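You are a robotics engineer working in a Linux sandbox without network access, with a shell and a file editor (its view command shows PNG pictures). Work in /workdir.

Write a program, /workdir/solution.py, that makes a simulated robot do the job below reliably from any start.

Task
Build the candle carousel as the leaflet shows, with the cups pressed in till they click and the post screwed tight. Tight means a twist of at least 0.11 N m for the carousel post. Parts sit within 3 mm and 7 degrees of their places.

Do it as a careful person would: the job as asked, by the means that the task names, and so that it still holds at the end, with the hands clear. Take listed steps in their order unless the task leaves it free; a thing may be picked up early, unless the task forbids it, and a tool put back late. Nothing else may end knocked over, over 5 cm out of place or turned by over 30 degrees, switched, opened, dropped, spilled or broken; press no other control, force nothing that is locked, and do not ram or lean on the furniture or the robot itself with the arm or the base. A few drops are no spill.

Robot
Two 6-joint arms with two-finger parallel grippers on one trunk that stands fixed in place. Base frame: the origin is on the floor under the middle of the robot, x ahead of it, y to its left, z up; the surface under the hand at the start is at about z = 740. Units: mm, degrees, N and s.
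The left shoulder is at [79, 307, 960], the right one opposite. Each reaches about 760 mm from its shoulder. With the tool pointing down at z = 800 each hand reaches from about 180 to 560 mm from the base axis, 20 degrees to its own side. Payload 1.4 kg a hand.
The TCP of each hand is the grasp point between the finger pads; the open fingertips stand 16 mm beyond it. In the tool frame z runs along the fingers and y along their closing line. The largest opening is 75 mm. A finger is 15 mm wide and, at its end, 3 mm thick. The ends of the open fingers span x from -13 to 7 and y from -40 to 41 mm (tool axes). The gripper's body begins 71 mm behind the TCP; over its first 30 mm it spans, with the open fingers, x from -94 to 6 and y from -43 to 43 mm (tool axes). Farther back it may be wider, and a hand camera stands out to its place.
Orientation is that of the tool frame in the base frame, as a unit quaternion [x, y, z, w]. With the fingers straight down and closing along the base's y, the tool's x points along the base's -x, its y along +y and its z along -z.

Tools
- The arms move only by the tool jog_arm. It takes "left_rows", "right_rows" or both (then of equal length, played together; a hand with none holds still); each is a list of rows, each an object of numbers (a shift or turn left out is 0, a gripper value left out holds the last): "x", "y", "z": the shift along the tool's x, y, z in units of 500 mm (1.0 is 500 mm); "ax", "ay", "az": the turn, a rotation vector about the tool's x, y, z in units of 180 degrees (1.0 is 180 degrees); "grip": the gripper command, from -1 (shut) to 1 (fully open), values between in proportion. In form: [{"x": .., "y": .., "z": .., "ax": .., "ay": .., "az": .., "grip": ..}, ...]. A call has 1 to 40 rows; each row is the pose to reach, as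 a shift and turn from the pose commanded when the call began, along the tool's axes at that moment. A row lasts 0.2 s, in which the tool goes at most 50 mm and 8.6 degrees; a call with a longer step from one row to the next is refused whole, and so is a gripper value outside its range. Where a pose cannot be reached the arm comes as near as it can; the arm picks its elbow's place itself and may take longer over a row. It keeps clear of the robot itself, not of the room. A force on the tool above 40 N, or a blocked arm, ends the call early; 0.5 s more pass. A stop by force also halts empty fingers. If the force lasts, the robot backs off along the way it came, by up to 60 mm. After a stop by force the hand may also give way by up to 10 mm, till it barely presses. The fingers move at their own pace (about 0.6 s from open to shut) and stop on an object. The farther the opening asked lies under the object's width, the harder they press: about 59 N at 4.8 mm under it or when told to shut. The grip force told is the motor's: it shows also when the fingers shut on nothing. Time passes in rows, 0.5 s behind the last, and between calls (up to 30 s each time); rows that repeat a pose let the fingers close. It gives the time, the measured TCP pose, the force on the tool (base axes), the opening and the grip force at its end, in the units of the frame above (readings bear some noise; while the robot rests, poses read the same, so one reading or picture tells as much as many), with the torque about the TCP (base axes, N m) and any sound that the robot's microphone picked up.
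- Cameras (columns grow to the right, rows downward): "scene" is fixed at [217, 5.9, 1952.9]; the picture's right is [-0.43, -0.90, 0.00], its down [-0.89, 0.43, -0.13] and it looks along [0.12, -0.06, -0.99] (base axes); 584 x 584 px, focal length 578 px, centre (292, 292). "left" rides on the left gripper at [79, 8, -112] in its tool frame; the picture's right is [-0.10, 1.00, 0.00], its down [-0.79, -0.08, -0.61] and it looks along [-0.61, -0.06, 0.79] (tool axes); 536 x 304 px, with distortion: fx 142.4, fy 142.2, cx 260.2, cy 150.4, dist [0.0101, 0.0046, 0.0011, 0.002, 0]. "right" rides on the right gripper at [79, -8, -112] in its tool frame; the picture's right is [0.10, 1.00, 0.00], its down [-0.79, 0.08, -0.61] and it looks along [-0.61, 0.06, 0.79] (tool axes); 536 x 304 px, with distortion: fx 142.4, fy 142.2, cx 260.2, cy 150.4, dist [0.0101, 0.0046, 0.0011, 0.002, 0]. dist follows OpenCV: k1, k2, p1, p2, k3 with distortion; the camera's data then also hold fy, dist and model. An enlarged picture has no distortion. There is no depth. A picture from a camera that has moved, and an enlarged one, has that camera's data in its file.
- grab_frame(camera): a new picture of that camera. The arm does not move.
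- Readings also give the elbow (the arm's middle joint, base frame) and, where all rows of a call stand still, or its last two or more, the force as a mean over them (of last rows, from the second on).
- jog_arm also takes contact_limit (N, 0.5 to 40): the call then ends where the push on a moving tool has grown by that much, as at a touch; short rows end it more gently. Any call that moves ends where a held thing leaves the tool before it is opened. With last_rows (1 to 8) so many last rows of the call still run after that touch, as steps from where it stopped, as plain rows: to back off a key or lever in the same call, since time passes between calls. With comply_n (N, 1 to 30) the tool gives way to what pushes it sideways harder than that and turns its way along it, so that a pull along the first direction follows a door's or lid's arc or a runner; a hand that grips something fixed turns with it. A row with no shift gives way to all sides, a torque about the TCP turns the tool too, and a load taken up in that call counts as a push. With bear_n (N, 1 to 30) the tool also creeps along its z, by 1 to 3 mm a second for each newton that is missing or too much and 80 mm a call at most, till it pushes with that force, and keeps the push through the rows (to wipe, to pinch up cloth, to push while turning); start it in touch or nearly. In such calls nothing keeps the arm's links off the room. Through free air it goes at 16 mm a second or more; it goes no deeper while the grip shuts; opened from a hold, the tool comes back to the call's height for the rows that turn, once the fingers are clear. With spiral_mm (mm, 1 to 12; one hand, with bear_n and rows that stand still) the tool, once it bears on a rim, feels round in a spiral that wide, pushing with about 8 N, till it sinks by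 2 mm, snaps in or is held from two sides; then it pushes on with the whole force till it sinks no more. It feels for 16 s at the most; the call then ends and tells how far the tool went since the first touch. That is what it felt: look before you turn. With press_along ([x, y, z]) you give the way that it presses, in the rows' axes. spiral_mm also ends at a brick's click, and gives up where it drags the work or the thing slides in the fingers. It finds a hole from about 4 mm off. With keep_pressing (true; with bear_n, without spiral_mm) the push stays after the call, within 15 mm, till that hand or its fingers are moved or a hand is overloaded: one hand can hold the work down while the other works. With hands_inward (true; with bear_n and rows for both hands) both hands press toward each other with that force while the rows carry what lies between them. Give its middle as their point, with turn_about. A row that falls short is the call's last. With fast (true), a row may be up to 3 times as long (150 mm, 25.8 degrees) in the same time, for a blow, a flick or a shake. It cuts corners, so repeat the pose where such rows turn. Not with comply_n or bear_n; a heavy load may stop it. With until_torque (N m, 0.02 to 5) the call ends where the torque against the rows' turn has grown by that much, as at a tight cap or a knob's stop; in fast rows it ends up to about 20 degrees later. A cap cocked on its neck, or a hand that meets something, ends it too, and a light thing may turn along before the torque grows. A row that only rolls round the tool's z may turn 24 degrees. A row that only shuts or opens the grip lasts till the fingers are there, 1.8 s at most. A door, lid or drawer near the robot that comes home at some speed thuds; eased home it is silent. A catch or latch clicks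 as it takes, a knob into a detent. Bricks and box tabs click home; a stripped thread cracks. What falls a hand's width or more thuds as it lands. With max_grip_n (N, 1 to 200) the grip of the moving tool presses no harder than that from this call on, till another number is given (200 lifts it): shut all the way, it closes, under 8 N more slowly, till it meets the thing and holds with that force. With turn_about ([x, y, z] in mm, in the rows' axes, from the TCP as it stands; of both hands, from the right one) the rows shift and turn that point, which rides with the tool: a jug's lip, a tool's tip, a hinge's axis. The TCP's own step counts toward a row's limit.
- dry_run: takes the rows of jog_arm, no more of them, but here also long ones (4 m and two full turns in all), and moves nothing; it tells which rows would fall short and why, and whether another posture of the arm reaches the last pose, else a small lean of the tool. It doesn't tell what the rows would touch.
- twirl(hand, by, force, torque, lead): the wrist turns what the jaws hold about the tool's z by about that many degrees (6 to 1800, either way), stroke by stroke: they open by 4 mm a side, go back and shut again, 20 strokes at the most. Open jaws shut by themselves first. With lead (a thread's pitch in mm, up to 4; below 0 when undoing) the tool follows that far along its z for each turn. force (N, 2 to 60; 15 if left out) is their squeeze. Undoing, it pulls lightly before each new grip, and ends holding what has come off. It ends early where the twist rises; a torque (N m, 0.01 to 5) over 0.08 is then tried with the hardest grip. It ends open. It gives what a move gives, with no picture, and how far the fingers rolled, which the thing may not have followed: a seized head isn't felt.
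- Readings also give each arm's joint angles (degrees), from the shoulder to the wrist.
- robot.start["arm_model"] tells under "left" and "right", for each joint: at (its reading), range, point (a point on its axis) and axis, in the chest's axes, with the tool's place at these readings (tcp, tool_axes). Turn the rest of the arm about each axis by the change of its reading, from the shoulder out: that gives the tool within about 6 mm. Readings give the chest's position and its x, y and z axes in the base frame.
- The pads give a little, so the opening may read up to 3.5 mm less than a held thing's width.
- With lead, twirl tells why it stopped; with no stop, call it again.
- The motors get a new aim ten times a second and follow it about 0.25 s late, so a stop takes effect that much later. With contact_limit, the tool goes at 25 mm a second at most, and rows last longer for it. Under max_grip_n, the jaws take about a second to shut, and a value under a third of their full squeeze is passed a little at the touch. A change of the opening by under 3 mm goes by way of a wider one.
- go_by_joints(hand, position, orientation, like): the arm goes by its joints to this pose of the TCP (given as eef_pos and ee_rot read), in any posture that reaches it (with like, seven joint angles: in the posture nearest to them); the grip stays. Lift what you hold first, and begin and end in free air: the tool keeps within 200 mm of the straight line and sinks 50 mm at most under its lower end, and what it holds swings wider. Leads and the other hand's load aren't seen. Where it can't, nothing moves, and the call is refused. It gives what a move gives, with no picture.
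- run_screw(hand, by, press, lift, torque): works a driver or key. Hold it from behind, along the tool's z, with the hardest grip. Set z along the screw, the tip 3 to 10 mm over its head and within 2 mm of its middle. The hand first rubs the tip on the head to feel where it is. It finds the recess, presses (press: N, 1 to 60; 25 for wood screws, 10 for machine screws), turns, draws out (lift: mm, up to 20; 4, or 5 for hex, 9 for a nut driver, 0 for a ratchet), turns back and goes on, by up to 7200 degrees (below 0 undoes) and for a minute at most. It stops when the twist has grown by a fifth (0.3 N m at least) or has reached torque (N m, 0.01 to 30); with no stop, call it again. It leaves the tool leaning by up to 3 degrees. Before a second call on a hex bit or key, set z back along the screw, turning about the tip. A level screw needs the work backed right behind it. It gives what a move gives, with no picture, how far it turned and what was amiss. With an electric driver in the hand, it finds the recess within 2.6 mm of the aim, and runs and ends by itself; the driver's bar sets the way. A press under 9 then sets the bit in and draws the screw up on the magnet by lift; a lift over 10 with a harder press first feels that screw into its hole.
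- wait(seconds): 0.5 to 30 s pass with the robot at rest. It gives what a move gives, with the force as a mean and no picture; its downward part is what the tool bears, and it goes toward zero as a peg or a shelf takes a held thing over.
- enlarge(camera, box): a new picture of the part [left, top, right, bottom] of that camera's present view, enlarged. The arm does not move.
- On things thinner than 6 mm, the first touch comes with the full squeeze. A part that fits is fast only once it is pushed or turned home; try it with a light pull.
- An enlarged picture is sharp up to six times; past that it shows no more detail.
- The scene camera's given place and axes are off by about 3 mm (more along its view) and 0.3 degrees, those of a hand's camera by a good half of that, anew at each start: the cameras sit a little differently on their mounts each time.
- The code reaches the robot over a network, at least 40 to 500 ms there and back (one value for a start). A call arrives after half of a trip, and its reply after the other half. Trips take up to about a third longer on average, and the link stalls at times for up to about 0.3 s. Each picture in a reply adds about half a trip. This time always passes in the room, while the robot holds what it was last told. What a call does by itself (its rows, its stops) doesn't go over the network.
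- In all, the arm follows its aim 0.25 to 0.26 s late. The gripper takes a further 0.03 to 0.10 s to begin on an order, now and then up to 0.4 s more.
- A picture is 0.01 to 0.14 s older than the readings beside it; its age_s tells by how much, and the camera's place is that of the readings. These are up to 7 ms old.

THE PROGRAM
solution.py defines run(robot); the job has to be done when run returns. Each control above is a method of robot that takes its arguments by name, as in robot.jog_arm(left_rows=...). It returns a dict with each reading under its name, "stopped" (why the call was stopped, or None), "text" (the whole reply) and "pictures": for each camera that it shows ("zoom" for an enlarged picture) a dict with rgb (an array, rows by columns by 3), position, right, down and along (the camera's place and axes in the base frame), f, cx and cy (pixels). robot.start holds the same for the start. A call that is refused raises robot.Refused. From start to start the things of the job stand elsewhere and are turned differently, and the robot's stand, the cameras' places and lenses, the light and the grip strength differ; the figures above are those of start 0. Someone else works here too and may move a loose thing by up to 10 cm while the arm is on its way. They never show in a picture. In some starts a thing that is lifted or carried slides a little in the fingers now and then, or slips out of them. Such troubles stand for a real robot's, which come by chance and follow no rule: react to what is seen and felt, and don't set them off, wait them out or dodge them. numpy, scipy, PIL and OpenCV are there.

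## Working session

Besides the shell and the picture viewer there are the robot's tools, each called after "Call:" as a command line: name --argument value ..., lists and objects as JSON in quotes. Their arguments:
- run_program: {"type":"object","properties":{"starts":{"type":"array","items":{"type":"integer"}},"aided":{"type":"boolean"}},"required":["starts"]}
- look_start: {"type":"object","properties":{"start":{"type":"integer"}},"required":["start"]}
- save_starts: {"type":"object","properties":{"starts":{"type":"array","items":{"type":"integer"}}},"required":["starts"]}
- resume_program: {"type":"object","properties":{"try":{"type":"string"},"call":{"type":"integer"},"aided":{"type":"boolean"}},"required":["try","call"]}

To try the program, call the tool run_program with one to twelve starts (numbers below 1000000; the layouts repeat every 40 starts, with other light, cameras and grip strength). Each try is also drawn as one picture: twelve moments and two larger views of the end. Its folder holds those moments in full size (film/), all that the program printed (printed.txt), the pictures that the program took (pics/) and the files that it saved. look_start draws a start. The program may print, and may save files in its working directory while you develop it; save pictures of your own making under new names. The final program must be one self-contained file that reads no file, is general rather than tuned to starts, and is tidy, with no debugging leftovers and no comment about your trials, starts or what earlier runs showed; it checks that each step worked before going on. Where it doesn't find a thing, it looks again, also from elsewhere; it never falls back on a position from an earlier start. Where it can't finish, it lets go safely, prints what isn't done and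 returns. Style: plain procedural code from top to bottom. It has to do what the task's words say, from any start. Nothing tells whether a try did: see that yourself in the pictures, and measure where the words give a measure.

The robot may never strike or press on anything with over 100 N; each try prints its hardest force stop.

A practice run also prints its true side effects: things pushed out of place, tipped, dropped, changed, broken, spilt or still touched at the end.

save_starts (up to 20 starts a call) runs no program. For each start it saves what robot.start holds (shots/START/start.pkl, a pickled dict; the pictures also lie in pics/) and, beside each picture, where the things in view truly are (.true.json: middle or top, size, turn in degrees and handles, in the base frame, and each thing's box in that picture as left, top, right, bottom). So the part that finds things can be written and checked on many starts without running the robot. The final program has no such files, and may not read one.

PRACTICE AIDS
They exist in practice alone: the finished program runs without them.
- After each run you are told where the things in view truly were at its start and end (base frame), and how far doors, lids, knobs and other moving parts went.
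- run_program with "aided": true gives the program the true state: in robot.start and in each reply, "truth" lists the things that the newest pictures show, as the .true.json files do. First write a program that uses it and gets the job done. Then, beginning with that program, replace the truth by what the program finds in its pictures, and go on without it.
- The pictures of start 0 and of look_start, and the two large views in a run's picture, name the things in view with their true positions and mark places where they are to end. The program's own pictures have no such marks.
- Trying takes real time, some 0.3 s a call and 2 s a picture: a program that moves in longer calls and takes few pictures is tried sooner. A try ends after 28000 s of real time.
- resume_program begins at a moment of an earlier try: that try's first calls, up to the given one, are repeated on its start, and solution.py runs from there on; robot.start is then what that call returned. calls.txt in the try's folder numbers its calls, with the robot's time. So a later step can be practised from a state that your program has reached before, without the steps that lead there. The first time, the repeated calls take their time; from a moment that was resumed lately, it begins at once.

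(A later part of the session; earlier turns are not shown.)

```bash
cd /workdir; cat src/6_plan.py
```

```text
# ---------------------------------------------------------------- choosing grasps

PAD = np.array([(-6, 0, 16), (4.7, 0, 16), (6.3, 0, 14), (6.3, 0, -12), (-29, 0, -12), (-8, 0, 14)])
FINGER_ROOM = 12.0      # how much wider than the part the fingers open
NUDGE = 45.0            # how far a part that cannot be taken is swept
DRAG = 80.0             # and how far it is dragged
HARD = 90.0             # the cost above which a part is hard to take
REGRASP = 25.0          # the cost of putting a part down to take it another way


def pinches(kind, frame, width, floor, depth=9.5, leans=np.arange(-50, 111, 10)):
    """Grasps (tool pose, width) that close along a frame's y and lean from its -z, the fingertips above a floor."""
    tools = pointing(0, leans.astype(float)) @ shift(1, 0, -depth)
    tools = frame @ shift(z=np.maximum(0, floor - put(tools, PAD)[..., 2].min(1))) @ tools
    balls = np.vstack([finger_balls(width + 2), finger_balls(width + FINGER_ROOM), BODY_BALLS,
                       CAMERA_BALLS + [0, 0, 0, 18]])
    gaps = model_gaps(centres_of(tools, balls), balls[:, 3], [(MODELS[kind], np.eye(4))])
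    return [(tool, width) for tool in tools[gaps > 0.3]]


def rod_pinches(kind, heights, width):
    """From the top end, and across the rod so shallowly that it can be taken lying."""
    grasps = pinches(kind, shift(z=heights[0]), width, -20)
    for height in heights:
        for pitch, leans in ((90, np.arange(0, 61, 15)), (-90, np.arange(-60, 1, 15))):
            grasps += pinches(kind, shift(z=height) @ turn(Y, pitch), width, 1.8 - width / 2, leans=leans)
    return grasps


def vane_pinches():
    """Across the block's ends at the two corners that the blade leaves free, across its sides, and from top to peg."""
    grasps = []
    for flip in turn(Z, np.array([0.0, 180])):
        for corner in (shift(0, -2.5, 15) @ turn(X, 35), shift(0, 2.5, 7) @ turn(X, 215)):
            grasps += pinches("vane", corner @ turn(Z, 90) @ flip, 16, -2.3, 11, np.arange(-50, 86, 7.5))
        grasps += pinches("vane", shift(-1, 0, 10) @ flip, 12, -7, leans=np.arange(-30, 61, 15))
        for rest, _ in RESTING["vane"][:2]:
            middle = put(rest, [(0, 0, 3)])[0]
            grasps += pinches("vane", inv(rest) @ shift(*middle[:2], TABLE + 5) @ flip, 31, -3.5, 12, np.arange(-10, 51, 15))
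    return grasps


RIM = shift(38, 0, -8.5) @ turn(Y, 90) @ turn(Z, np.array([90.0, -90]))      # where a hub on its back is taken
GRASPS = {
    "base": pinches("base", shift(z=8), 7.4, -5.5, leans=np.arange(-30, 51, 10)),
    "post": rod_pinches("post", (146, 90, 35), 20),
    "cup": pinches("cup", shift(z=8), 20.8, -6.5) + pinches("cup", shift(z=12), 20.8, -6.5, leans=np.arange(42, 58, 3))
    + pinches("cup", shift(z=-10) @ turn(X, 180), 15.8, -3.5, 12),
    "candle": rod_pinches("candle", [48], 12.5),
    "hub": pinches("hub", shift(z=15), 22, -12) + pinches("hub", shift(z=22), 22, -6.5, leans=np.arange(-20, 41, 10))
    + [grasp for frame in RIM for grasp in pinches("hub", frame, 17, -6, leans=np.arange(-30, 46, 15))],
    "vane": vane_pinches(),
}
# How high above its goal the hand waits and looks.
HOVER = {"base": 40, "post": 62, "cup": 35, "candle": 45, "hub": 55, "vane": 35}
# The parts in the leaflet's order: how many, what they go on, their seats there, how deep they go in,
# how hard they are pressed, and how near the seat they must then be.
PARTS = {
    "post": dict(count=1, support="base", seats=[shift(z=4.5)], depth=8, push=3, within=2.5),
    "cup": dict(count=4, support="base", seats=CUP_HOLES @ shift(z=6), depth=6, push=14, within=0),
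    "candle": dict(count=4, support="cup", seats=[shift(z=2)], depth=14, push=4, within=5),
    "hub": dict(count=1, support="post", seats=[shift(z=181)], depth=30, push=5, within=5),
    "vane": dict(count=6, support="hub", seats=SOCKETS, depth=12, push=4, within=3),
}
# The ways in which parts are put on the table, and ways from which they topple into the first of these when let go.
PUT_DOWN = {"post": [resting(0), resting(11.5, 90)], "cup": [rest for rest, _ in RESTING["cup"]],
            "candle": [resting(0), resting(6.5, 90)], "hub": [resting(17)],
            "vane": [rest for rest, _ in RESTING["vane"][:3]]}
TOPPLING = {"hub": [resting(41.3, 40)], "vane": [resting(12, 0, -25), resting(16.1, -8, -125), resting(17.1, -8, -131)]}


def lack(value, wanted):
    return np.maximum(wanted - value, 0)


def rate(hand, tools, width, hover, around):
    """The cost of coming down to each of these tool poses; it rises steeply near the limits of what can be done."""
    cost = np.full(len(tools), np.inf)
    balls = hand_balls(hand, width + FINGER_ROOM)
    height = np.min(tools[:, 2, :3] @ balls[:, :3].T - balls[:, 3], 1) + tools[:, 2, 3] - TABLE
    downward = np.flatnonzero((tools[:, Z, Z] < 0.05) & (abs(tools[:, Z, Y]) < 0.85) & (height > -1.5))
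    for some in np.array_split(downward, 1 + len(downward) // 1000):
        joints = joints_for(hand, np.array([raised(tools[some], share * hover) for share in (0, 0.45, 1)]))
        room = joint_room(hand, joints).min(0)
        some, joints, room = some[room > 1], joints[:, room > 1], room[room > 1]
        if len(some):
            gap, height = gaps_at(hand, joints.reshape(-1, 6), balls, around, far=8).reshape(3, -1, 2).min(0).T
            sight = tools[some, :3, :3] @ (state[hand]["mount"][:3, 3] - [0, 0, 10])
            slant = np.degrees(np.arccos(sight[:, 2] / norm(sight, axis=1)))
            comfort = (lack(room, 14) ** 2 / 4 + 3 * lack(gap, 8) + lack(40, slant) ** 2 / 40 + 80 * tools[some, Z, Y] ** 2
                       + (180 - tilt_of(tools[some])) ** 2 / 150 + abs(joints[0, :, 4:] - [90, 0]).sum(1) / 30)
            risk = 20 * (lack(room, 5) + lack(gap, 0.8) + lack(height, -0.3))
            camera = put(raised(tools[some], hover), [state[hand]["mount"][:3, 3]])[:, 0]
            risk += 60 * behind(SHELF["planes"][0], camera, put(tools[some], [(0, 0, 10)])[:, 0], 0.0)
            risk += sum(40 * (norm(joints - posture, axis=2).min(0) < 10) for posture in state[hand]["barred"])
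            cost[some] = np.where(np.minimum(gap, height) > -1.5, comfort + risk, np.inf)
    return cost


def rate_grasps(hand, kind, grasps, poses, around):
    """For each pose of a part and each grasp, the least cost and its tool pose; round parts may be taken from any side."""
    frames, widths = map(np.array, zip(*grasps))
    spins = turn(Z, np.arange(0.0, 1 if kind == "vane" else 360, 15))
    tools = (np.array(poses)[:, None] @ spins)[:, None] @ frames[:, None]
    cost = np.empty(tools.shape[:3])
    for width in set(widths):
        alike = tools[:, widths == width]
        cost[:, widths == width] = rate(hand, alike.reshape(-1, 4, 4), width, HOVER[kind], around).reshape(alike.shape[:3])
    return cost.min(2), np.take_along_axis(tools, cost.argmin(2)[..., None, None, None], 2)[:, :, 0]


def done_of(kind):
    return [thing for thing in all_of(kind) if thing["done"]]


def free_seats(kind):
    """The supports and seat numbers that wait for a part of this kind; vanes go in clockwise, to leave room for the hand."""
    def taken(support, number):
        return any(part["on"] is support and part["seat"] == number for part in done_of(kind))

    seats = [(support, number) for support in done_of(PARTS[kind]["support"]) for number in range(len(PARTS[kind]["seats"]))
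             if not taken(support, number)]
    return [(hub, number) for hub, number in seats if kind == "vane" and taken(hub, (number + 1) % 6)] or seats


def seat_pose(kind, support, number):
    return support["pose"] @ PARTS[kind]["seats"][number]


def rate_seats(hand, part, grasps):
    """To press hard, the soft arm is sent well below the seat, where it must still keep clear of the shelf."""
    kind = part["kind"]
    around = others(part) + [dict(kind="shelf", pose=shift(-5, 0, 40))] * (kind == "cup")
    return rate_grasps(hand, kind, grasps, [seat_pose(kind, *seat) for seat in free_seats(kind)], around)


def rate_finishes(part):
    """For each hand and grasp, the least cost of seating the part, and the turn of the hub that this takes."""
    turns = np.arange(-180.0, 180, 15) if part["kind"] == "vane" and state["hub turns"] < 4 else np.zeros(1)
    support = all_of(PARTS[part["kind"]]["support"])[0]
    pose, costs = support["pose"], []
    for degrees in turns:
        relocate(support, pose @ turn(Z, degrees))
        costs.append([rate_seats(hand, part, GRASPS[part["kind"]])[0].min(0) for hand in HANDS])
    relocate(support, pose)
    costs = np.array(costs) + np.where(turns == 0, 0, 8 + abs(turns) / 30)[:, None, None]
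    return costs.min(0), turns[costs.argmin(0)]


def table_spots(thing, margin):
    """Places this far within the table's edges, and how much room each has all round once the thing is away."""
    spots = np.column_stack(grid(np.arange(220.0, 600, 20), np.arange(-500.0, 501, 20), [TABLE + 10]))
    low, high = state["table seen"]
    spots = spots[np.all((spots[:, :2] > low + margin) & (spots[:, :2] < high - margin), 1)]
    shelf = SHELF, shift(z=TABLE - SHELF["corners"][:, 2].min())
    return spots, model_gaps(spots[..., None], np.zeros(1), placed(apart_from(thing)) + [shelf], 150)


def stretch(hand, points, easy):
    """A rough cost of working at each of these points; up to the easy distance from the shoulder it is nothing."""
    distance = norm((points - arm_root(hand)[:3, 3])[..., :2], axis=-1)
    return (lack(easy, distance) ** 2 + lack(distance, 300) ** 2) / 400


def crowding(spots, point):
    """A rough cost of having the carousel and a loose part this close together."""
    return lack(norm((spots - point)[:, :2], axis=1), 190) ** 2 / 100


def part_gaps(part, poses):
    balls = part_balls(part["kind"], np.eye(4))
    return model_gaps(centres_of(poses, balls), balls[:, 3], placed(others(part)))


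def table_poses(part):
    """Poses for putting a part down at roomy spots handy for one arm or both; also each one's way of lying and gap."""
    kind, model = part["kind"], MODELS[part["kind"]]
    spots, room = table_spots(part, model["radius"] + 20)
    left, right = (stretch(hand, spots, 330) for hand in HANDS)
    common = (norm(spots - middle_of(part), axis=1) / 100 + crowding(spots, all_of("base")[0]["pose"][:3, 3])
              + 3 * lack(room, min(model["radius"], 60) + 30))
    chosen, poses, ways = [], [], []
    for cost in [left, right, left + right] * 2:
        chosen.append(spots[np.argmin(cost + common + 1000 * sum(norm(spots - spot, axis=1) < 100 for spot in chosen))])
    for way, rest in enumerate(PUT_DOWN[kind] + TOPPLING.get(kind, [])):
        upright = kind != "vane" and abs(rest[2, 2]) > 0.99
        for pose in turn(Z, np.arange(0.0, 1 if upright else 360, 20 if kind == "vane" else 45)) @ rest:
            poses += [shift(*(spot - put(pose, [model["middle"]])[0])[:2]) @ pose for spot in chosen]
            ways += [way] * len(chosen)
    return np.array(poses), np.array(ways), part_gaps(part, np.array(poses))


def rate_detours(part, finishes):
    """The cost of going on from each grasp by way of the table, the table poses, and the cost from each of these."""
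    poses, ways, gaps = table_poses(part)
    reach, _ = rate_picks(part, poses)
    detours, toppling = finishes, ways >= len(PUT_DOWN[part["kind"]])
    for _ in range(4):
        onward = (reach + np.minimum(finishes, detours)[:, None]).min((0, 2))
        onward[toppling] = np.resize(onward[ways == 0], toppling.sum()) + 10
        onward[gaps < 8] = np.inf
        detours = REGRASP + (reach + onward[:, None]).min(1)
    return detours, poses[gaps >= 8], onward[gaps >= 8]


def grounded(part):
    """A part's pose, with the small error in height taken out if it lies on the table."""
    gap = corners_of(part)[:, 2].min() - TABLE
    return shift(z=-gap if gap < 4 else 0) @ part["pose"]


def rate_picks(part, poses):
    """For each hand, pose of the part and grasp, the cost of taking it, and the tool pose."""
    kind = part["kind"]
    return map(np.array, zip(*(rate_grasps(hand, kind, GRASPS[kind], poses, others(part)) for hand in HANDS)))


def pick_cost(part, around):
    """The least cost of taking a part as it lies among these things."""
    return min(rate_grasps(hand, part["kind"], GRASPS[part["kind"]], [grounded(part)], around)[0].min() for hand in HANDS)


def hemmed_in():
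    """A vane that could hardly be taken any more once the carousel stands finished, if there is one."""
    finished = dict(kind="carousel", pose=all_of("base")[0]["pose"])
    near = [vane for vane in all_of("vane") if vane["moves"] + vane["failures"] < 2
            and norm((middle_of(vane) - finished["pose"][:3, 3])[:2]) < 300]
    return next((vane for vane in near if pick_cost(vane, others(vane) + [finished]) > HARD), None)


def in_the_way(part):
    """A loose part that is better moved before this one is taken, if there is one."""
    cost = pick_cost(part, others(part))
    near = [thing for thing in others(part) if thing["kind"] in PARTS and not thing["done"]
            and thing["moves"] + thing["failures"] < 2 and norm(middle_of(thing) - middle_of(part)) < 250]
    least = pick_cost(part, others(part, *near)) if cost > HARD else cost
    if not least < cost - 30:
        return None
    for thing in list(near):
        rest = [other for other in near if other is not thing]
        near = rest if pick_cost(part, others(part, *rest)) < least + 10 else near
    return min(near, key=lambda thing: pick_cost(thing, others(thing)))


def plan_pick(part):
    """The hand, grasp and width to take a part with, and how far to turn the hub before that."""
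    grasps, pose = GRASPS[part["kind"]], grounded(part)
    picks, tools = rate_picks(part, [pose])
    picks = picks[:, 0] + dice.uniform(0, min(4 * part["failures"] + part["moves"] ** 2, 20), picks[:, 0].shape)
    finishes, turns = rate_finishes(part) if part["kind"] == state["step"] else np.zeros((2, *picks.shape))
    onward = finishes
    if np.min(picks + finishes) > picks.min() + REGRASP + 15:
        onward = np.minimum(finishes, rate_detours(part, finishes)[0])
    if not np.isfinite(picks + onward).any():
        raise Trouble(f"no way was found to take the {part['kind']} to its place")
    side, k = np.unravel_index(np.argmin(picks + onward), picks.shape)
    degrees = turns[side, k] if onward[side, k] == finishes[side, k] else 0
    log('plan', part["kind"], HANDS[side], k, 'pick %.0f onward %.0f finish %.0f best pick %.0f best finish %.0f' % (picks[side, k], onward[side, k], finishes[side, k], picks.min(), finishes.min()), 'turn', degrees, 'tilts', round(180 - tilt_of(tools[side, 0, k])), round(180 - tilt_of(grasps[k][0])))  # DEV
    return HANDS[side], inv(pose) @ tools[side, 0, k], grasps[k][1], degrees


def sweeps(pushes, way, length):
    """Pushes at a part's end with shut fingers, which swing it and carry it more or less far.

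    Gives the likely motions for each push, and for each way of making one: its number, path, azimuth, lean and cost.
    """
    swing = np.degrees(np.arctan2(NUDGE * np.sin(np.radians(way)), length))
    motions = [shift(share * NUDGE) @ turn(Z, share * swing + askew) for share, askew in ((1, 0), (0.7, -10), (0.7, 10))]
    k, back, azimuth, lean = grid(np.arange(len(way)), np.arange(12, 70, 8), np.arange(-120, 121, 20), np.arange(-45, 46, 15))
    return motions, k, pushes[k] @ shift(np.linspace(-back, NUDGE - 15, 3)), azimuth, lean, back + 25


def drags(pushes, way):
    """The same for pinching a part's end as it comes, and dragging it."""
    motions = [shift(DRAG) @ turn(Z, askew) for askew in (0, -10, 10)]
    k, flip, lean = grid(np.arange(len(way)), (0, 180), np.arange(-60, 61, 10))
    return motions, k, pushes[k] @ shift(np.linspace(0, DRAG, 3))[:, None], (yaw_of(pushes) - way)[k] + flip, lean, 0


def best_nudge(part, pushes, width, motions, k, paths, azimuth, lean, extra):
    """The merit of the best of these sweeps or drags, the cost of it and of then taking the part, and its plan."""
    variants = [pushes @ motion @ inv(pushes) @ grounded(part) for motion in motions]
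    outcomes = variants[0]
    picks = np.mean([np.minimum(next(rate_picks(part, poses)).min((0, 2)), 200) for poses in variants], 0)
    remote = np.min([stretch(hand, outcomes[:, :3, 3], 330) for hand in HANDS], 0) + 3 * lack(outcomes[:, X, 3], 260)
    afterwards = picks + remote / 3 + 10 * lack(part_gaps(part, outcomes), 8) + dice.uniform(0, 10 * part["moves"], len(picks))
    tools = shift(*np.moveaxis(paths[..., :3, 3], -1, 0)) @ pointing(azimuth, lean) @ shift(z=-15)
    tools[..., Z, 3] += 0.1 * abs(lean)
    stages = list(zip(tools, (things, others(part), others(part))))
    costs = np.array([np.mean([rate(hand, stage, width, 35, around) for stage, around in stages], 0) for hand in HANDS])
    total = costs + extra + afterwards[k]
    side, best = np.unravel_index(total.argmin(), total.shape)
    log('nudge', part["kind"], middle_of(part), HANDS[side], 'width %.0f total %.0f' % (width, total.min()), 'cost %.0f' % costs[side, best], 'pick then %.0f' % picks[k[best]], tools[0, best, :2, 3], tools[-1, best, :2, 3], lean[best])  # DEV
    plan = HANDS[side], tools[0, best], tools[-1, best], width, outcomes[k[best]]
    return total.min(), costs[side, best] + picks[k[best]], plan


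def plan_nudge(part):
    """Hand, first and last tool pose, width and likely outcome of shifting a part by one end; None if that is needless."""
    as_it_lies = pick_cost(part, others(part))
    if part["on"] or corners_of(part)[:, 2].min() > TABLE + 6 or as_it_lies < HARD + 40 * (part["moves"] - part["failures"]):
        return None
    middle, sizes, angle = cv2.minAreaRect(corners_of(part)[:, :2].astype(np.float32))
    half = abs(sizes[0] - sizes[1]) / 2 + 1
    end, way = grid((0, 180), np.arange(0.0, 360, 30))
    pushes = shift(*middle, TABLE + 3) @ turn(Z, angle + 90 * (sizes[1] > sizes[0]) + end) @ shift(half) @ turn(Z, way)
    options = [best_nudge(part, pushes, -FINGER_ROOM, *sweeps(pushes, way, 2 * half))]
    if min(sizes) + FINGER_ROOM < FULL_OPENING:
        options.append(best_nudge(part, pushes, min(sizes), *drags(pushes, way)))
    _, cost, plan = min(options, key=lambda option: option[0])
    return plan if cost < as_it_lies else None


def plan_put_down(hand, poses, onward):
    """The cost and pose of the best of the table poses for the part in the hand; it may be let go a little above."""
    arm = state[hand]
    lifts = np.array([0.0, 2, 4, 7, 11])
    costs, tools = rate_grasps(hand, arm["load"]["kind"], [(inv(arm["in hand"]), arm["width"])],
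                               (shift(z=lifts)[:, None] @ poses).reshape(-1, 4, 4), others(arm["load"]))
    costs = costs[:, 0] + (np.minimum(onward, 1000) + lifts[:, None] ** 2).ravel()
    return costs.min(), tools[costs.argmin(), 0] @ arm["in hand"]


def plan_set_aside(hand):
    """A pose on the table for the part in the hand, if possible lying the usual way."""
    poses, ways, gaps = table_poses(state[hand]["load"])
    cost, pose = plan_put_down(hand, poses, 50 * lack(gaps, 8) + 30 * (ways > 0))
    if not np.isfinite(cost):
        raise Trouble(f"no way was found to put the {state[hand]['load']['kind']} anywhere")
    return pose


def plan_delivery(hand):
    """Where to take the part in the hand: its pose there, and the seat, or None if it must go by way of the table."""
    arm = state[hand]
    part = arm["load"]
    if part["kind"] != state["step"] or not free_seats(part["kind"]):
        return plan_set_aside(hand), None
    costs, tools = rate_seats(hand, part, [(inv(arm["in hand"]), arm["width"])])
    costs = costs[:, 0] + dice.uniform(0, min(4 * part["failures"], 20), len(costs)) + 40 * arm["misses"]
    best = costs.argmin()
    log('seat costs', costs.round())  # DEV
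    if costs[best] > 70:
        cost, pose = plan_put_down(hand, *rate_detours(part, rate_finishes(part)[0])[1:])
        log('table cost', cost.round(), pose[:3, 3], yaw_of(pose).round(), tilt_of(pose).round())  # DEV
        if cost + REGRASP + 15 < costs[best]:
            return pose, None
    if not np.isfinite(costs[best]):
        return plan_set_aside(hand), None
    return tools[best, 0] @ arm["in hand"], free_seats(part["kind"])[best]


def plan_stroke(thing, degrees):
    """The hand and the row of grasps round a thing's axis that turn it by this much, or as far as is comfortable."""
    kind = thing["kind"]
    spins = turn(Z, np.arange(0.0, 360, 5) * np.sign(degrees))
    options = [(hand, grasp, width) for hand in HANDS for grasp, width in GRASPS[kind] if tilt_of(grasp) > 125]
    costs = np.array([rate(hand, thing["pose"] @ spins @ grasp, width, HOVER[kind], others(thing))
                      for hand, grasp, width in options])
    choices = []
    for steps in range(min(3, round(abs(degrees) / 5)), round(abs(degrees) / 5) + 1):
        worst = np.max([np.roll(costs, -k, 1) for k in range(steps + 1)], 0)
        choices.append((worst.min() + 12 * abs(degrees) / 5 / steps, steps, *np.unravel_index(worst.argmin(), worst.shape)))
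    cost, steps, option, first = min(choices)
    if not np.isfinite(cost):
        raise Trouble(f"the {kind} cannot be turned where it stands")
    hand, grasp, width = options[option]
    return hand, np.roll(spins, -first, 0)[:steps + 1] @ grasp, width


def plan_carry(base):
    """Hand, grasp, width, hover and goal for taking the carousel to where the arms work better; None if it stands well."""
    spots, room = table_spots(base, 110)
    spots = np.vstack([base["pose"][:3, 3], spots[room >= 110]])
    costs = []
    for kind in PARTS:
        costs += [np.min([stretch(hand, spots, 390) + stretch(hand, middle_of(part), 500) for hand in HANDS], 0)
                  for part in all_of(kind) if not part["done"]]
    costs = np.mean(costs, 0) + norm((spots - spots[0])[:, :2], axis=1) / 100
    for part in things:
        if part["kind"] == "vane" or part["kind"] in PARTS and not part["on"] and middle_of(part)[X] < 230:
            costs += crowding(spots, np.maximum(middle_of(part), [250, -np.inf, 0])) / 2
    kind = "post" if done_of("post") else "base"
    for k in np.argsort(costs)[:10]:
        if costs[k] < costs[0] - 5:
            goal = shift(*(spots[k] - spots[0])[:2]) @ base["pose"]
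            around = others(*done_of("post"))
            rated = [rate_grasps(hand, kind, GRASPS[kind], [base["pose"]], around) for hand in HANDS]
            ends = [rate_grasps(hand, kind, GRASPS[kind], [goal], apart_from(base)) for hand in HANDS]
            total = np.array([start[0][0] + end[0][0] for start, end in zip(rated, ends)])
            if total.min() < 80:
                side, g = np.unravel_index(total.argmin(), total.shape)
                grasp = inv(base["pose"]) @ rated[side][1][0, g]
                return HANDS[side], grasp, GRASPS[kind][g][1], HOVER[kind], ends[side][1][0, g] @ inv(grasp)
    return None
```

```bash
cd /workdir; cat src/7_hands.py
```

```text
# ---------------------------------------------------------------- watching the work

def joint_model(group):
    """The shape of the first of these things together with the others."""
    frame = inv(group[0]["pose"])
    solids = [solid for thing in group for solid in moved(MODELS[thing["kind"]]["solids"], frame @ thing["pose"])]
    return make_model(solids, MODELS[group[0]["kind"]]["holes"], 2.0)


def find(thing, picture, reach=5.0, turns=()):
    """The pose and quality with which a thing shows in a picture, near where it is expected or turned by these angles.

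    Where cups cover some of the base's holes, a turn of the base counts only if the cups bear it out.
    """
    pose, group = thing["pose"], [thing] + [cup for cup in done_of("cup") if cup["on"] is thing]
    level = thing["kind"] not in ("vane", "candle") and tilt_of(pose) < 4 and (thing["done"] or not thing["on"])
    prior = shift(*pose[:3, 3]) @ turn(Z, yaw_of(pose)) if level else pose
    spread = (4, 4, 1, 0.15, 0.15, 2) if level else (4, 4, 1, 1.5, 1.5, 2)
    guesses = [prior] + [prior @ turn(Z, degrees) for degrees in turns]
    for radius in np.arange(6.5, reach, 6.5):
        guesses += list(shift(*ring(radius, count=int(radius)).T) @ prior)
    pose, quality = best_fit(MODELS[thing["kind"]], guesses, picture, spread, 5, others(thing))
    turned = yaw_of(inv(prior) @ pose)
    if len(group) > 1 and abs(turned) > 1:
        pose, _ = best_fit(joint_model(group), [pose, pose @ turn(Z, -turned)], picture, spread, 3, others(*group))
    return pose, quality


def measure(thing, picture, reach=5.0, turns=()):
    """Correct a thing's pose by a picture, and with it that of the carousel if it is built in; tells whether it shows."""
    pose, quality = find(thing, picture, reach, turns)
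    shows = quality > GOOD_FIT - 0.06 * (thing["kind"] == "hub")
    if shows:
        if thing["done"]:
            relocate(root_of(thing), shift(*(pose - thing["pose"])[:3, 3]) @ root_of(thing)["pose"])
        relocate(thing, pose)
    return shows


def sight(hand, thing, reach=5.0, turns=()):
    if state[hand]["load"]:
        relocate(state[hand]["load"], load_pose(hand))
    if not any(measure(thing, snap(hand, corners_of(thing), far + 3), far, turns) for far in (reach, 2 * reach)):
        thing["unsure"] = True
        raise Trouble(f"the {thing['kind']} is not where it was seen")


def load_pose(hand):
    return tool_of(hand) @ state[hand]["in hand"]


def holds(hand):
    return -4.5 < opening_of(hand) - state[hand]["width"] < 2


def sight_load(hand):
    """Find how the part sits between the fingers, where it may have slid or turned; tells whether it shows."""
    arm = state[hand]
    part = arm["load"]
    if not holds(hand):
        raise Trouble(f"the {part['kind']} has slipped from the fingers")
    relocate(part, load_pose(hand))
    picture = snap(hand, corners_of(part), 12)
    pads = picture["tool"] @ shift(z=10)
    results = []
    for slides, pitches in (((0, -5, 5), (0, -10, 10)), ((-9, -3, 3, 9), np.arange(-60, 61, 15))):
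        for x, z, pitch in zip(*grid(slides, slides, pitches)):
            guess = pads @ shift(x, 0, z) @ turn(Y, pitch) @ shift(z=-10) @ arm["in hand"]
            pose, quality = fit(MODELS[part["kind"]], guess, picture, (2, 0.6, 2, 1, 3, 1.5), 3, with_riders(part)[1:], pads)
            results.append((quality - 0.03 * bool(results), pose))
        quality, pose = max(results, key=lambda result: result[0])
        if quality > 0.7:
            break
    if quality > GOOD_FIT:
        arm["in hand"] = inv(picture["tool"]) @ pose
        relocate(part, pose)
    arm["misses"] += quality <= GOOD_FIT
    return quality > GOOD_FIT


def view(thing, distance, again=False):
    """Bring a free hand's camera over a thing; again means from elsewhere than the last times, or with the other hand.

    From straight above, a fallen cup would look the same both ways up, and an upright candle much like an empty hole.
    """
    slant = {"cup": 42 * ("cup" in state["fallen"]), "candle": 25 * (tilt_of(thing["pose"]) < 30)}.get(thing["kind"], 0)
    earlier = thing["views"] = thing["views"][-3:] if again else []
    options = []
    for hand in HANDS:
        postures = [joints for side, joints in earlier if side == hand]
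        cost, joints = viewpoint(hand, middle_of(thing), distance, postures, slant, thing)
        cost += stretch(hand, middle_of(thing), 330) / 4 + 10 * len(postures) + 1000 * bool(state[hand]["load"])
        options.append((cost, hand, joints))
    _, hand, joints = min(options, key=lambda option: option[0])
    earlier.append((hand, go_to(hand, joints)))
    return hand


def match_riders(thing, picture):
    """Turn the base or the hub to where it fits a picture best with what it carries; tells whether it shows."""
    rotor = [rider for hub in all_of("hub") if hub is not thing for rider in with_riders(hub)]
    group = [member for member in with_riders(thing) if not any(member is one for one in rotor)]
    model, turns = joint_model(group), np.arange(0.0, 360, 10)
    fits = [fit(model, thing["pose"] @ turn(Z, degrees), picture, (4, 4, 2, 0.5, 0.5, 5), 6, others(*group))
            for degrees in turns]
    pose, quality = fits[np.argmax([quality for _, quality in fits] + 0.03 * np.cos(np.radians(turns)))]
    log('riders', thing["kind"], 'q %.2f' % quality, 'turn %.0f' % yaw_of(inv(thing["pose"]) @ pose))  # DEV
    if quality > GOOD_FIT:
        relocate(thing, thing["pose"] @ turn(Z, yaw_of(inv(thing["pose"]) @ pose)))
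    return quality > GOOD_FIT


def look_for(thing, reach, again=False):
    """Look at a thing from close by, and search for it this far round where it is thought to be."""
    kind, before = thing["kind"], thing["pose"]
    picture = snap(view(thing, 130 + MODELS[kind]["radius"] + 1.3 * reach, again), corners_of(thing), reach)
    if thing["on"]:
        return (kind != "hub" or match_riders(thing, picture)) and measure(thing, picture, 10)
    yaws = np.array(RESTING[kind][0][1], float)
    ways = [(shift(*-before[:2, 3]) @ before, yaws - yaws[len(yaws) // 2])]
    ways += resting_ways(kind, picture, middle_of(thing), apart_from(thing), reach) if len(with_riders(thing)) == 1 else []
    pose, quality = recognise(kind, picture, middle_of(thing), apart_from(thing), reach, ways)
    laden = kind == "base" and len(done_of("cup")) > 0
    if quality > CLUES[kind][4] - 0.25 * laden:
        relocate(thing, shift(*pose[:3, 3]) @ turn(Z, yaw_of(pose)) if kind == "base" else pose)
        if not laden or match_riders(thing, picture):
            return True
        relocate(thing, before)
    return False


def search(thing):
    """Look for a loose thing that is not where it was seen: round about, then all over the table."""
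    kind, riders = thing["kind"], with_riders(thing)
    if look_for(thing, 130) and look_for(thing, 20):
        return True
    state["fallen"].add(kind)
    if look_for(thing, 130, True) and look_for(thing, 20):
        return True
    pictures = table_pictures(0)
    things[:] = others(*riders)
    try:
        found = find_all({kind: len(all_of(kind)) + 1}, pictures)
        pose = things.pop()["pose"] if found else thing["pose"]
    finally:
        things.extend(riders)
    relocate(thing, pose)
    return found and (look_for(thing, 20) or look_for(thing, 20, True))


def on_table(part):
    """A part's pose if it had fallen straight down."""
    return shift(z=TABLE - corners_of(part)[:, 2].min()) @ part["pose"]


def come_loose(part):
    """Note that a part is out of its place with all that sat on it, and may lie any way round."""
    for rider in with_riders(part):
        rider.update(on=None, seat=None, done=False, fast=False, unsure=True)
        state["fallen"].add(rider["kind"])


def strayed(part):
    """Whether a part that does not show in its place is found elsewhere; if so, it is noted there."""
    state["fallen"].add(part["kind"])
    double = add_thing(part["kind"], on_table(part))
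    try:
        found = search(double)
    finally:
        things[:] = others(double)
    if found:
        come_loose(part)
        part["pose"] = double["pose"]
    return found


def measure_neighbours(part):
    """From where a part was last looked at, measure the things so close to it that they bear on how it can be taken."""
    hand, balls = part["views"][-1][0], part_balls(part["kind"], part["pose"])
    for thing in others(part, *all_of("leaflet")):
        if not thing["on"] and model_gaps(balls.T[None, :3], balls[:, 3], placed([thing]), 35)[0] < 35:
            measure(thing, snap(hand, corners_of(thing), 18), 15)


def inspect(thing):
    """Find a thing's pose anew, searching for it if it has gone."""
    if not look_for(thing, 20, thing["failures"] > 0):
        if thing["on"]:
            root = root_of(thing)
            if not look_for(root, 20):
                look_for(root, 130, True)
            if not (look_for(thing, 20, True) or look_for(thing, 20, True)):
                strayed(thing)
        elif not (look_for(thing, 20, True) or search(thing)):
            raise Trouble(f"a {thing['kind']} was not found")
    if thing["kind"] in PARTS and not thing["on"]:
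        measure_neighbours(thing)
    thing["unsure"] = False


def check_seat(hand, part):
    """Look whether a part sits in its seat, from where the hand is or else from other places; if not, it is to do again."""
    kind, seen_amiss = part["kind"], 0
    mark = part if kind == "hub" else part["on"]
    for attempt in range(4):
        if attempt:
            hand = view(part, 190, attempt > 1)
        if measure(mark, snap(hand, corners_of(mark), 13), 10):
            if mark is part:
                return
            goal = seat_pose(kind, part["on"], part["seat"])
            relocate(part, goal @ turn(Z, yaw_of(inv(goal) @ part["pose"])) if kind != "vane" else goal @ DROOP)
            pose, quality = find(part, snap(hand, corners_of(part)), 8)
            error = inv(goal) @ pose
            log('sits', kind, 'q %.2f' % quality, error[:3, 3], 'tilt %.1f' % tilt_of(error))  # DEV
            sits = norm(error[:2, 3]) < 5 and abs(error[2, 3]) < PARTS[kind]["within"] and tilt_of(error) < 10
            if quality > GOOD_FIT and sits:
                return
            seen_amiss += quality > 0.8
    if seen_amiss > 1:
        come_loose(part)
    elif not strayed(part):
        return
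    raise Trouble(f"a {kind} does not sit well")


# ---------------------------------------------------------------- taking and placing

def approach(hand, part, grasp, width, hover):
    """Bring the open fingers round a part, correcting by the camera on the way down."""
    set_fingers(hand, width + FINGER_ROOM)
    go_to(hand, joints_for(hand, raised(part["pose"] @ grasp, hover)))
    state[hand].update(width=width, hover=hover, top=tool_of(hand)[2, 3])
    sight(hand, part, 10)
    settle(hand, raised(part["pose"] @ grasp, hover - 4), 3, 25)
    settle(hand, raised(part["pose"] @ grasp, 14), 3)
    if screened(part, put(tool_of(hand), [state[hand]["mount"][:3, 3]]))[0] < 0.7:
        sight(hand, part)
    settle(hand, part["pose"] @ grasp, 1.0)


def rise(hand):
    """Go back up to the height from which the hand came down, or as far as the arm reaches."""
    top, state[hand]["top"] = state[hand]["top"], None
    if top is not None:
        path = line_to(hand, raised(tool_of(hand), max(0.0, top - tool_of(hand)[2, 3])))
        drive(hand, path[joint_room(hand, path) > 0], 12.0)


def clasp(hand, part):
    set_fingers(hand, 0)
    if not holds(hand):
        raise Trouble(f"the fingers missed the {part['kind']}")


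def unclasp(hand):
    relax(hand)
    state[hand]["load"] = None
    set_fingers(hand, state[hand]["width"] + FINGER_ROOM)


def comes_along(hand, rack, slot, aside):
    """Whether the camera shows that a rack has been lifted and taken aside by the slot this far from its middle."""
    picture = snap(hand, put(rack["pose"], slab((slot - 70, slot + 70), (-20, 30), (0, 45))))
    far_end = -np.copysign(RACK_END, slot)
    along, share = grid((0, -5, 5), (0, 0.5, 1))
    swing = np.degrees(share * aside / (slot - far_end))
    guesses = rack["pose"] @ shift(far_end + along) @ turn(Z, swing) @ turn(Y, -1.4 * swing) @ shift(-far_end)
    pose, quality = best_fit(MODELS[rack["kind"]], guesses, picture, (3, 3, 3, 3, 2, 2), 5, others(rack))
    log('rack q %.2f' % quality, (put(inv(rack["pose"]) @ pose, [(slot, 0, 26)]) - [slot, 0, 26])[0].round(1));overlay(picture, [(MODELS[rack["kind"]], pose)], f"{picture.get('id', 0):04d}_0_rack {quality:.2f}")  # DEV
    return quality > 0.3 and put(inv(rack["pose"]) @ pose, [(slot, 0, 26)])[0, Y] > aside / 2


def draw_out(hand, vane, rack):
    """Ease a vane out of its slot with a wobble; drawn straight, it may jam there and take the rack along."""
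    grasp, peg = inv(vane["pose"]) @ tool_of(hand), put(vane["pose"], [(0, 0, -6)])[0]
    slot = RACK_SLOTS[np.argmin(abs(RACK_SLOTS - put(inv(rack["pose"]), [peg])[0, X]))]
    relocate(rack, shift(*peg) @ turn(Z, yaw_of(rack["pose"])) @ shift(-slot, 0, -19.6))
    upright = shift(*peg) @ turn(Z, yaw_of(vane["pose"])) @ turn(Y, 1.5)
    start, phase, aside = upright @ shift(z=6) @ grasp, np.linspace(0, 1, 33)[1:], 13
    move(hand, start, 3.0)
    for wobble in (2.5, 4, 5.5):
        roll, pitch, yaw = wobble * np.sin(2 * np.pi * np.outer((3, 4, 5), phase))
        poses = shift(z=13 * phase) @ upright @ turn(X, roll) @ turn(Y, pitch) @ turn(Z, yaw) @ shift(z=6)
        drive(hand, reachable(hand, joints_for(hand, poses @ grasp)), 6.0)
        move(hand, shift(z=20) @ start, 4.0)
        move(hand, shift(*aside * rack["pose"][:2, Y], 20) @ start, 4.0)
        vane["pose"] = tool_of(hand) @ inv(grasp)
        if not comes_along(hand, rack, slot, aside):
            return
        move(hand, shift(z=20) @ start, 4.0)
        move(hand, start, 3.0)
    vane.update(pose=tool_of(hand) @ inv(grasp), unsure=True)
    raise Trouble("a vane sticks in its rack")


def pick(hand, part, grasp, width, hover):
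    approach(hand, part, grasp, width, hover)
    clasp(hand, part)
    for rack in all_of("vane rack") if part["kind"] == "vane" and tilt_of(part["pose"]) < 12 else ():
        if np.all(abs(put(inv(rack["pose"]), [part["pose"][:3, 3]])[0] - [0, 0, 26]) < [RACK_END, 20, 8]):
            draw_out(hand, part, rack)
    part.update(on=None, seat=None)
    state[hand].update({"load": part, "in hand": inv(grasp), "misses": 0})
    state.update({"hub turns": 0, "clicked": False})
    rise(hand)
    sight_load(hand)


def bring_over(hand, goal):
    arm = state[hand]
    go_to(hand, joints_for(hand, raised(goal @ inv(arm["in hand"]), arm["hover"])))
    arm["top"] = tool_of(hand)[2, 3]


def set_down(hand, goal):
    """Put the part in the hand on the table, by feel if it does not show."""
    arm = state[hand]
    part = arm["load"]
    bring_over(hand, goal)
    sight_load(hand)
    settle(hand, raised(goal @ inv(arm["in hand"]), 8), 2.5, 12 + 5 * arm["misses"])
    move(hand, goal @ inv(arm["in hand"]), 3.0, 1.5)
    relocate(part, shift(*(load_pose(hand) - goal)[:2, 3]) @ goal)
    part["moves"] += 1
    unclasp(hand)
    rise(hand)


def nudge(part, hand, start, end, width, outcome):
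    """Shift a part that cannot be taken as it lies along the table, with the fingers shut behind it or on it."""
    part["moves"] += 1
    set_fingers(hand, width + FINGER_ROOM, 10)
    go_to(hand, joints_for(hand, raised(start, 35)))
    planned = middle_of(part)
    measure(part, snap(hand, corners_of(part), 13), 10)
    error = shift(*middle_of(part) - planned)
    state[hand].update(width=width, top=tool_of(hand)[2, 3])
    part["unsure"] = True
    settle(hand, error @ start, 2.0)
    set_fingers(hand, 0, 10)
    move(hand, error @ end, 6.0)
    relocate(part, outcome)
    set_fingers(hand, width + FINGER_ROOM, 10)
    move(hand, error @ shift(*(start - end)[:3, 3] / 10) @ end)
    rise(hand)


def peek(hand, post):
    """The hub in the hand hides the post, so swing the arm aside for a look, ending with its play on the way back."""
    arm = state[hand]
    move(hand, shift(z=arm["top"] - tool_of(hand)[2, 3]) @ tool_of(hand))
    joints = joints_of(hand)
    swings = np.outer([-1, 1], np.eye(6)[0]) * np.degrees(80 / norm((post["pose"] - arm_root(hand))[:2, 3]))
    swings = np.vstack([swings, joints_for(hand, shift(*ring(80, count=12).T) @ tool_of(hand)) - joints])
    swings = swings[joint_room(hand, joints + 1.3 * swings) > 0]
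    gaps = gaps_at(hand, joints + 1.3 * swings, carried_by(hand), others(arm["load"]))[:, 0]
    ahead, beside, _ = put(inv(tool_at(hand, joints + swings)), [middle_of(post)])[:, 0].T
    hidden = lack(np.maximum(ahead, abs(beside)), 70) - ahead / 20
    swing = swings[np.argmin(hidden + 20 * lack(gaps, 15) + norm(swings[:, 1:], axis=1) / 3)]
    drive(hand, [joints + 1.3 * swing, joints + swing], 20.0)
    try:
        sight(hand, post["on"], 10)
        sight(hand, post)
    finally:
        drive(hand, [joints], 20.0)


def line_up(hand, support, seat, height, within, reach=5.0):
    """Hold the part this high above its seat, correcting by what the camera shows of its support."""
    for attempt in range(4):
        if support["kind"] != "post":
            sight(hand, support, reach)
        elif not attempt:
            peek(hand, support)
        goal = support["pose"] @ shift(z=height) @ seat
        error = as_step(inv(goal) @ load_pose(hand))
        if norm(error[:2]) < within and abs(error[2]) < 3 and norm(error[3:]) < 2:
            return
        settle(hand, goal @ inv(state[hand]["in hand"]), 9, 9)


def height_over(hand, support, seat, force):
    """How far the pressed part is above its seat; for the post, which must not be let go too early, the camera tells."""
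    pose, quality = find(support, snap(hand, corners_of(support))) if support["kind"] == "base" else (None, 0)
    log('height by readings %.1f' % ((load_pose(hand) - support["pose"] @ seat)[2, 3] + ARM_FLEX * force))  # DEV
    if quality > GOOD_FIT:
        return (load_pose(hand) - pose @ seat)[2, 3]
    return (load_pose(hand) - support["pose"] @ seat)[2, 3] + ARM_FLEX * force


def push_home(hand, part, support, seat):
    """Lower the part into its seat and press it; tells whether it went in, as a cup shows by its click.

    The soft arm gives way sideways when it is sent deeper than it can go, so it is aimed anew at the height reached.
    """
    kind = part["kind"]
    goal = support["pose"] @ seat @ inv(state[hand]["in hand"])
    move(hand, goal, 3.0, 0.0)
    for force in PARTS[kind]["push"] * np.array([1, 1.4, 1.8]):
        gap = (tool_of(hand) - goal)[2, 3]
        if gap > 2.5:
            move(hand, shift(z=gap - 1) @ goal, 3.0, 0.0)
        drive(hand, [], 3.0, force)
        part["fast"] = kind == "cup" and state["clicked"]
        height = np.nan if kind == "cup" else height_over(hand, support, seat, force)
        log('pushed', kind, force, 'gap %.1f height %.1f' % (gap, height), 'clicks', state["clicked"], state["reading"][hand + "_contact_force"])  # DEV
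        if part["fast"] or -8 < height < PARTS[kind]["within"]:
            return True
    return False


def insert(hand, goal, support, number):
    """Put the part in the hand into a seat; if it catches on the rim, lift it and try again a little aside."""
    arm = state[hand]
    part = arm["load"]
    kind, seat = part["kind"], inv(support["pose"]) @ goal
    low = PARTS[kind]["depth"] + 7
    bring_over(hand, goal)
    sight_load(hand)
    line_up(hand, support, seat, arm["hover"] - 4, 2.5, 10)
    for aside in shift(*np.vstack([np.zeros((2, 3)), ring(2.0, count=4)]).T):
        settle(hand, support["pose"] @ shift(z=low) @ seat @ inv(arm["in hand"]), 9, 9)
        if not sight_load(hand):
            raise Trouble(f"the {kind} does not show between the fingers")
        line_up(hand, support, aside @ seat, low, 0.8)
        if push_home(hand, part, support, aside @ seat):
            unclasp(hand)
            relocate(part, support["pose"] @ seat)
            part.update(on=support, seat=number, done=kind != "post")
            rise(hand)
            return
        relax(hand)
    arm["misses"] += 1
    support["unsure"] = True
    raise Trouble(f"the {kind} does not go into its seat")


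def stroke(hand, thing, grasps, force, **options):
    """Take hold of a thing, turn it along a row of grasps and let go.

    Tells whether the twist rose and stopped the turn, and how far the hand hung back as it set off, before that is felt.
    """
    clasp(hand, thing)
    tools = thing["pose"] @ grasps
    path = reachable(hand, joints_for(hand, shift(*(tool_of(hand) - tools[0])[:3, 3]) @ tools))
    drive(hand, path[1:3], 4.0, force)
    lag = as_step(tool_of(hand) @ inv(tool_at(hand, path[:3][-1])))[5]
    stopped = follow(hand, path[3:], 4.0, force, **options)
    unclasp(hand)
    if stopped and "torque" not in stopped:
        raise Trouble(f"the {hand} arm was stopped: {stopped}")
    return bool(stopped), lag


def screw(post):
    """Turn the post home stroke by stroke, pressing so that the base stays put, till the twist rises twice running."""
    base = post["on"]
    hand, grasps, width = plan_stroke(post, -200)
    log('strokes', hand, len(grasps), tilt_of(grasps[0]))  # DEV
    approach(hand, post, grasps[0], width, HOVER["post"])
    tight = 0
    for _ in range(3 + 450 // len(grasps)):
        yaw = yaw_of(base["pose"])
        stopped, lag = stroke(hand, post, grasps, 14.0, until_torque=0.18)
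        sight(hand, base, 8, np.arange(-45.0, 45, 7.5))
        slip = wrap(yaw_of(base["pose"]) - yaw)
        tight = tight + 1 if stopped or abs(slip) > 10 else tight + 0.5 if lag > 1.8 else 0
        post["pose"] = post["pose"] @ turn(Z, -slip)
        sight(hand, post)
        height = (post["pose"] - base["pose"])[2, 3]
        log('stroke', 'stopped' * bool(stopped), 'lag %.1f slip %.1f' % (lag, slip), 'height %.1f' % height)  # DEV
        if tight >= 2 and height < 2:
            post.update(pose=base["pose"].copy(), done=True, fast=True)
            rise(hand)
            return
        path = reachable(hand, joints_for(hand, post["pose"] @ grasps))
        drive(hand, path[np.argmin(norm(path - joints_of(hand), axis=1))::-1], 20.0)
        sight(hand, post)
        settle(hand, post["pose"] @ grasps[0], 1.5)
    raise Trouble("the post does not get tight")


def turn_hub(hub, degrees):
    state["hub turns"] += 1
    hand, grasps, width = plan_stroke(hub, degrees)
    approach(hand, hub, grasps[0], width, HOVER["hub"])
    hub["unsure"] = True
    stroke(hand, hub, grasps, 0.0)
    relocate(hub, hub["pose"] @ grasps[-1] @ inv(grasps[0]))
    hub["unsure"] = False
    rise(hand)
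    sight(hand, hub, 5, (-8, 8))
```

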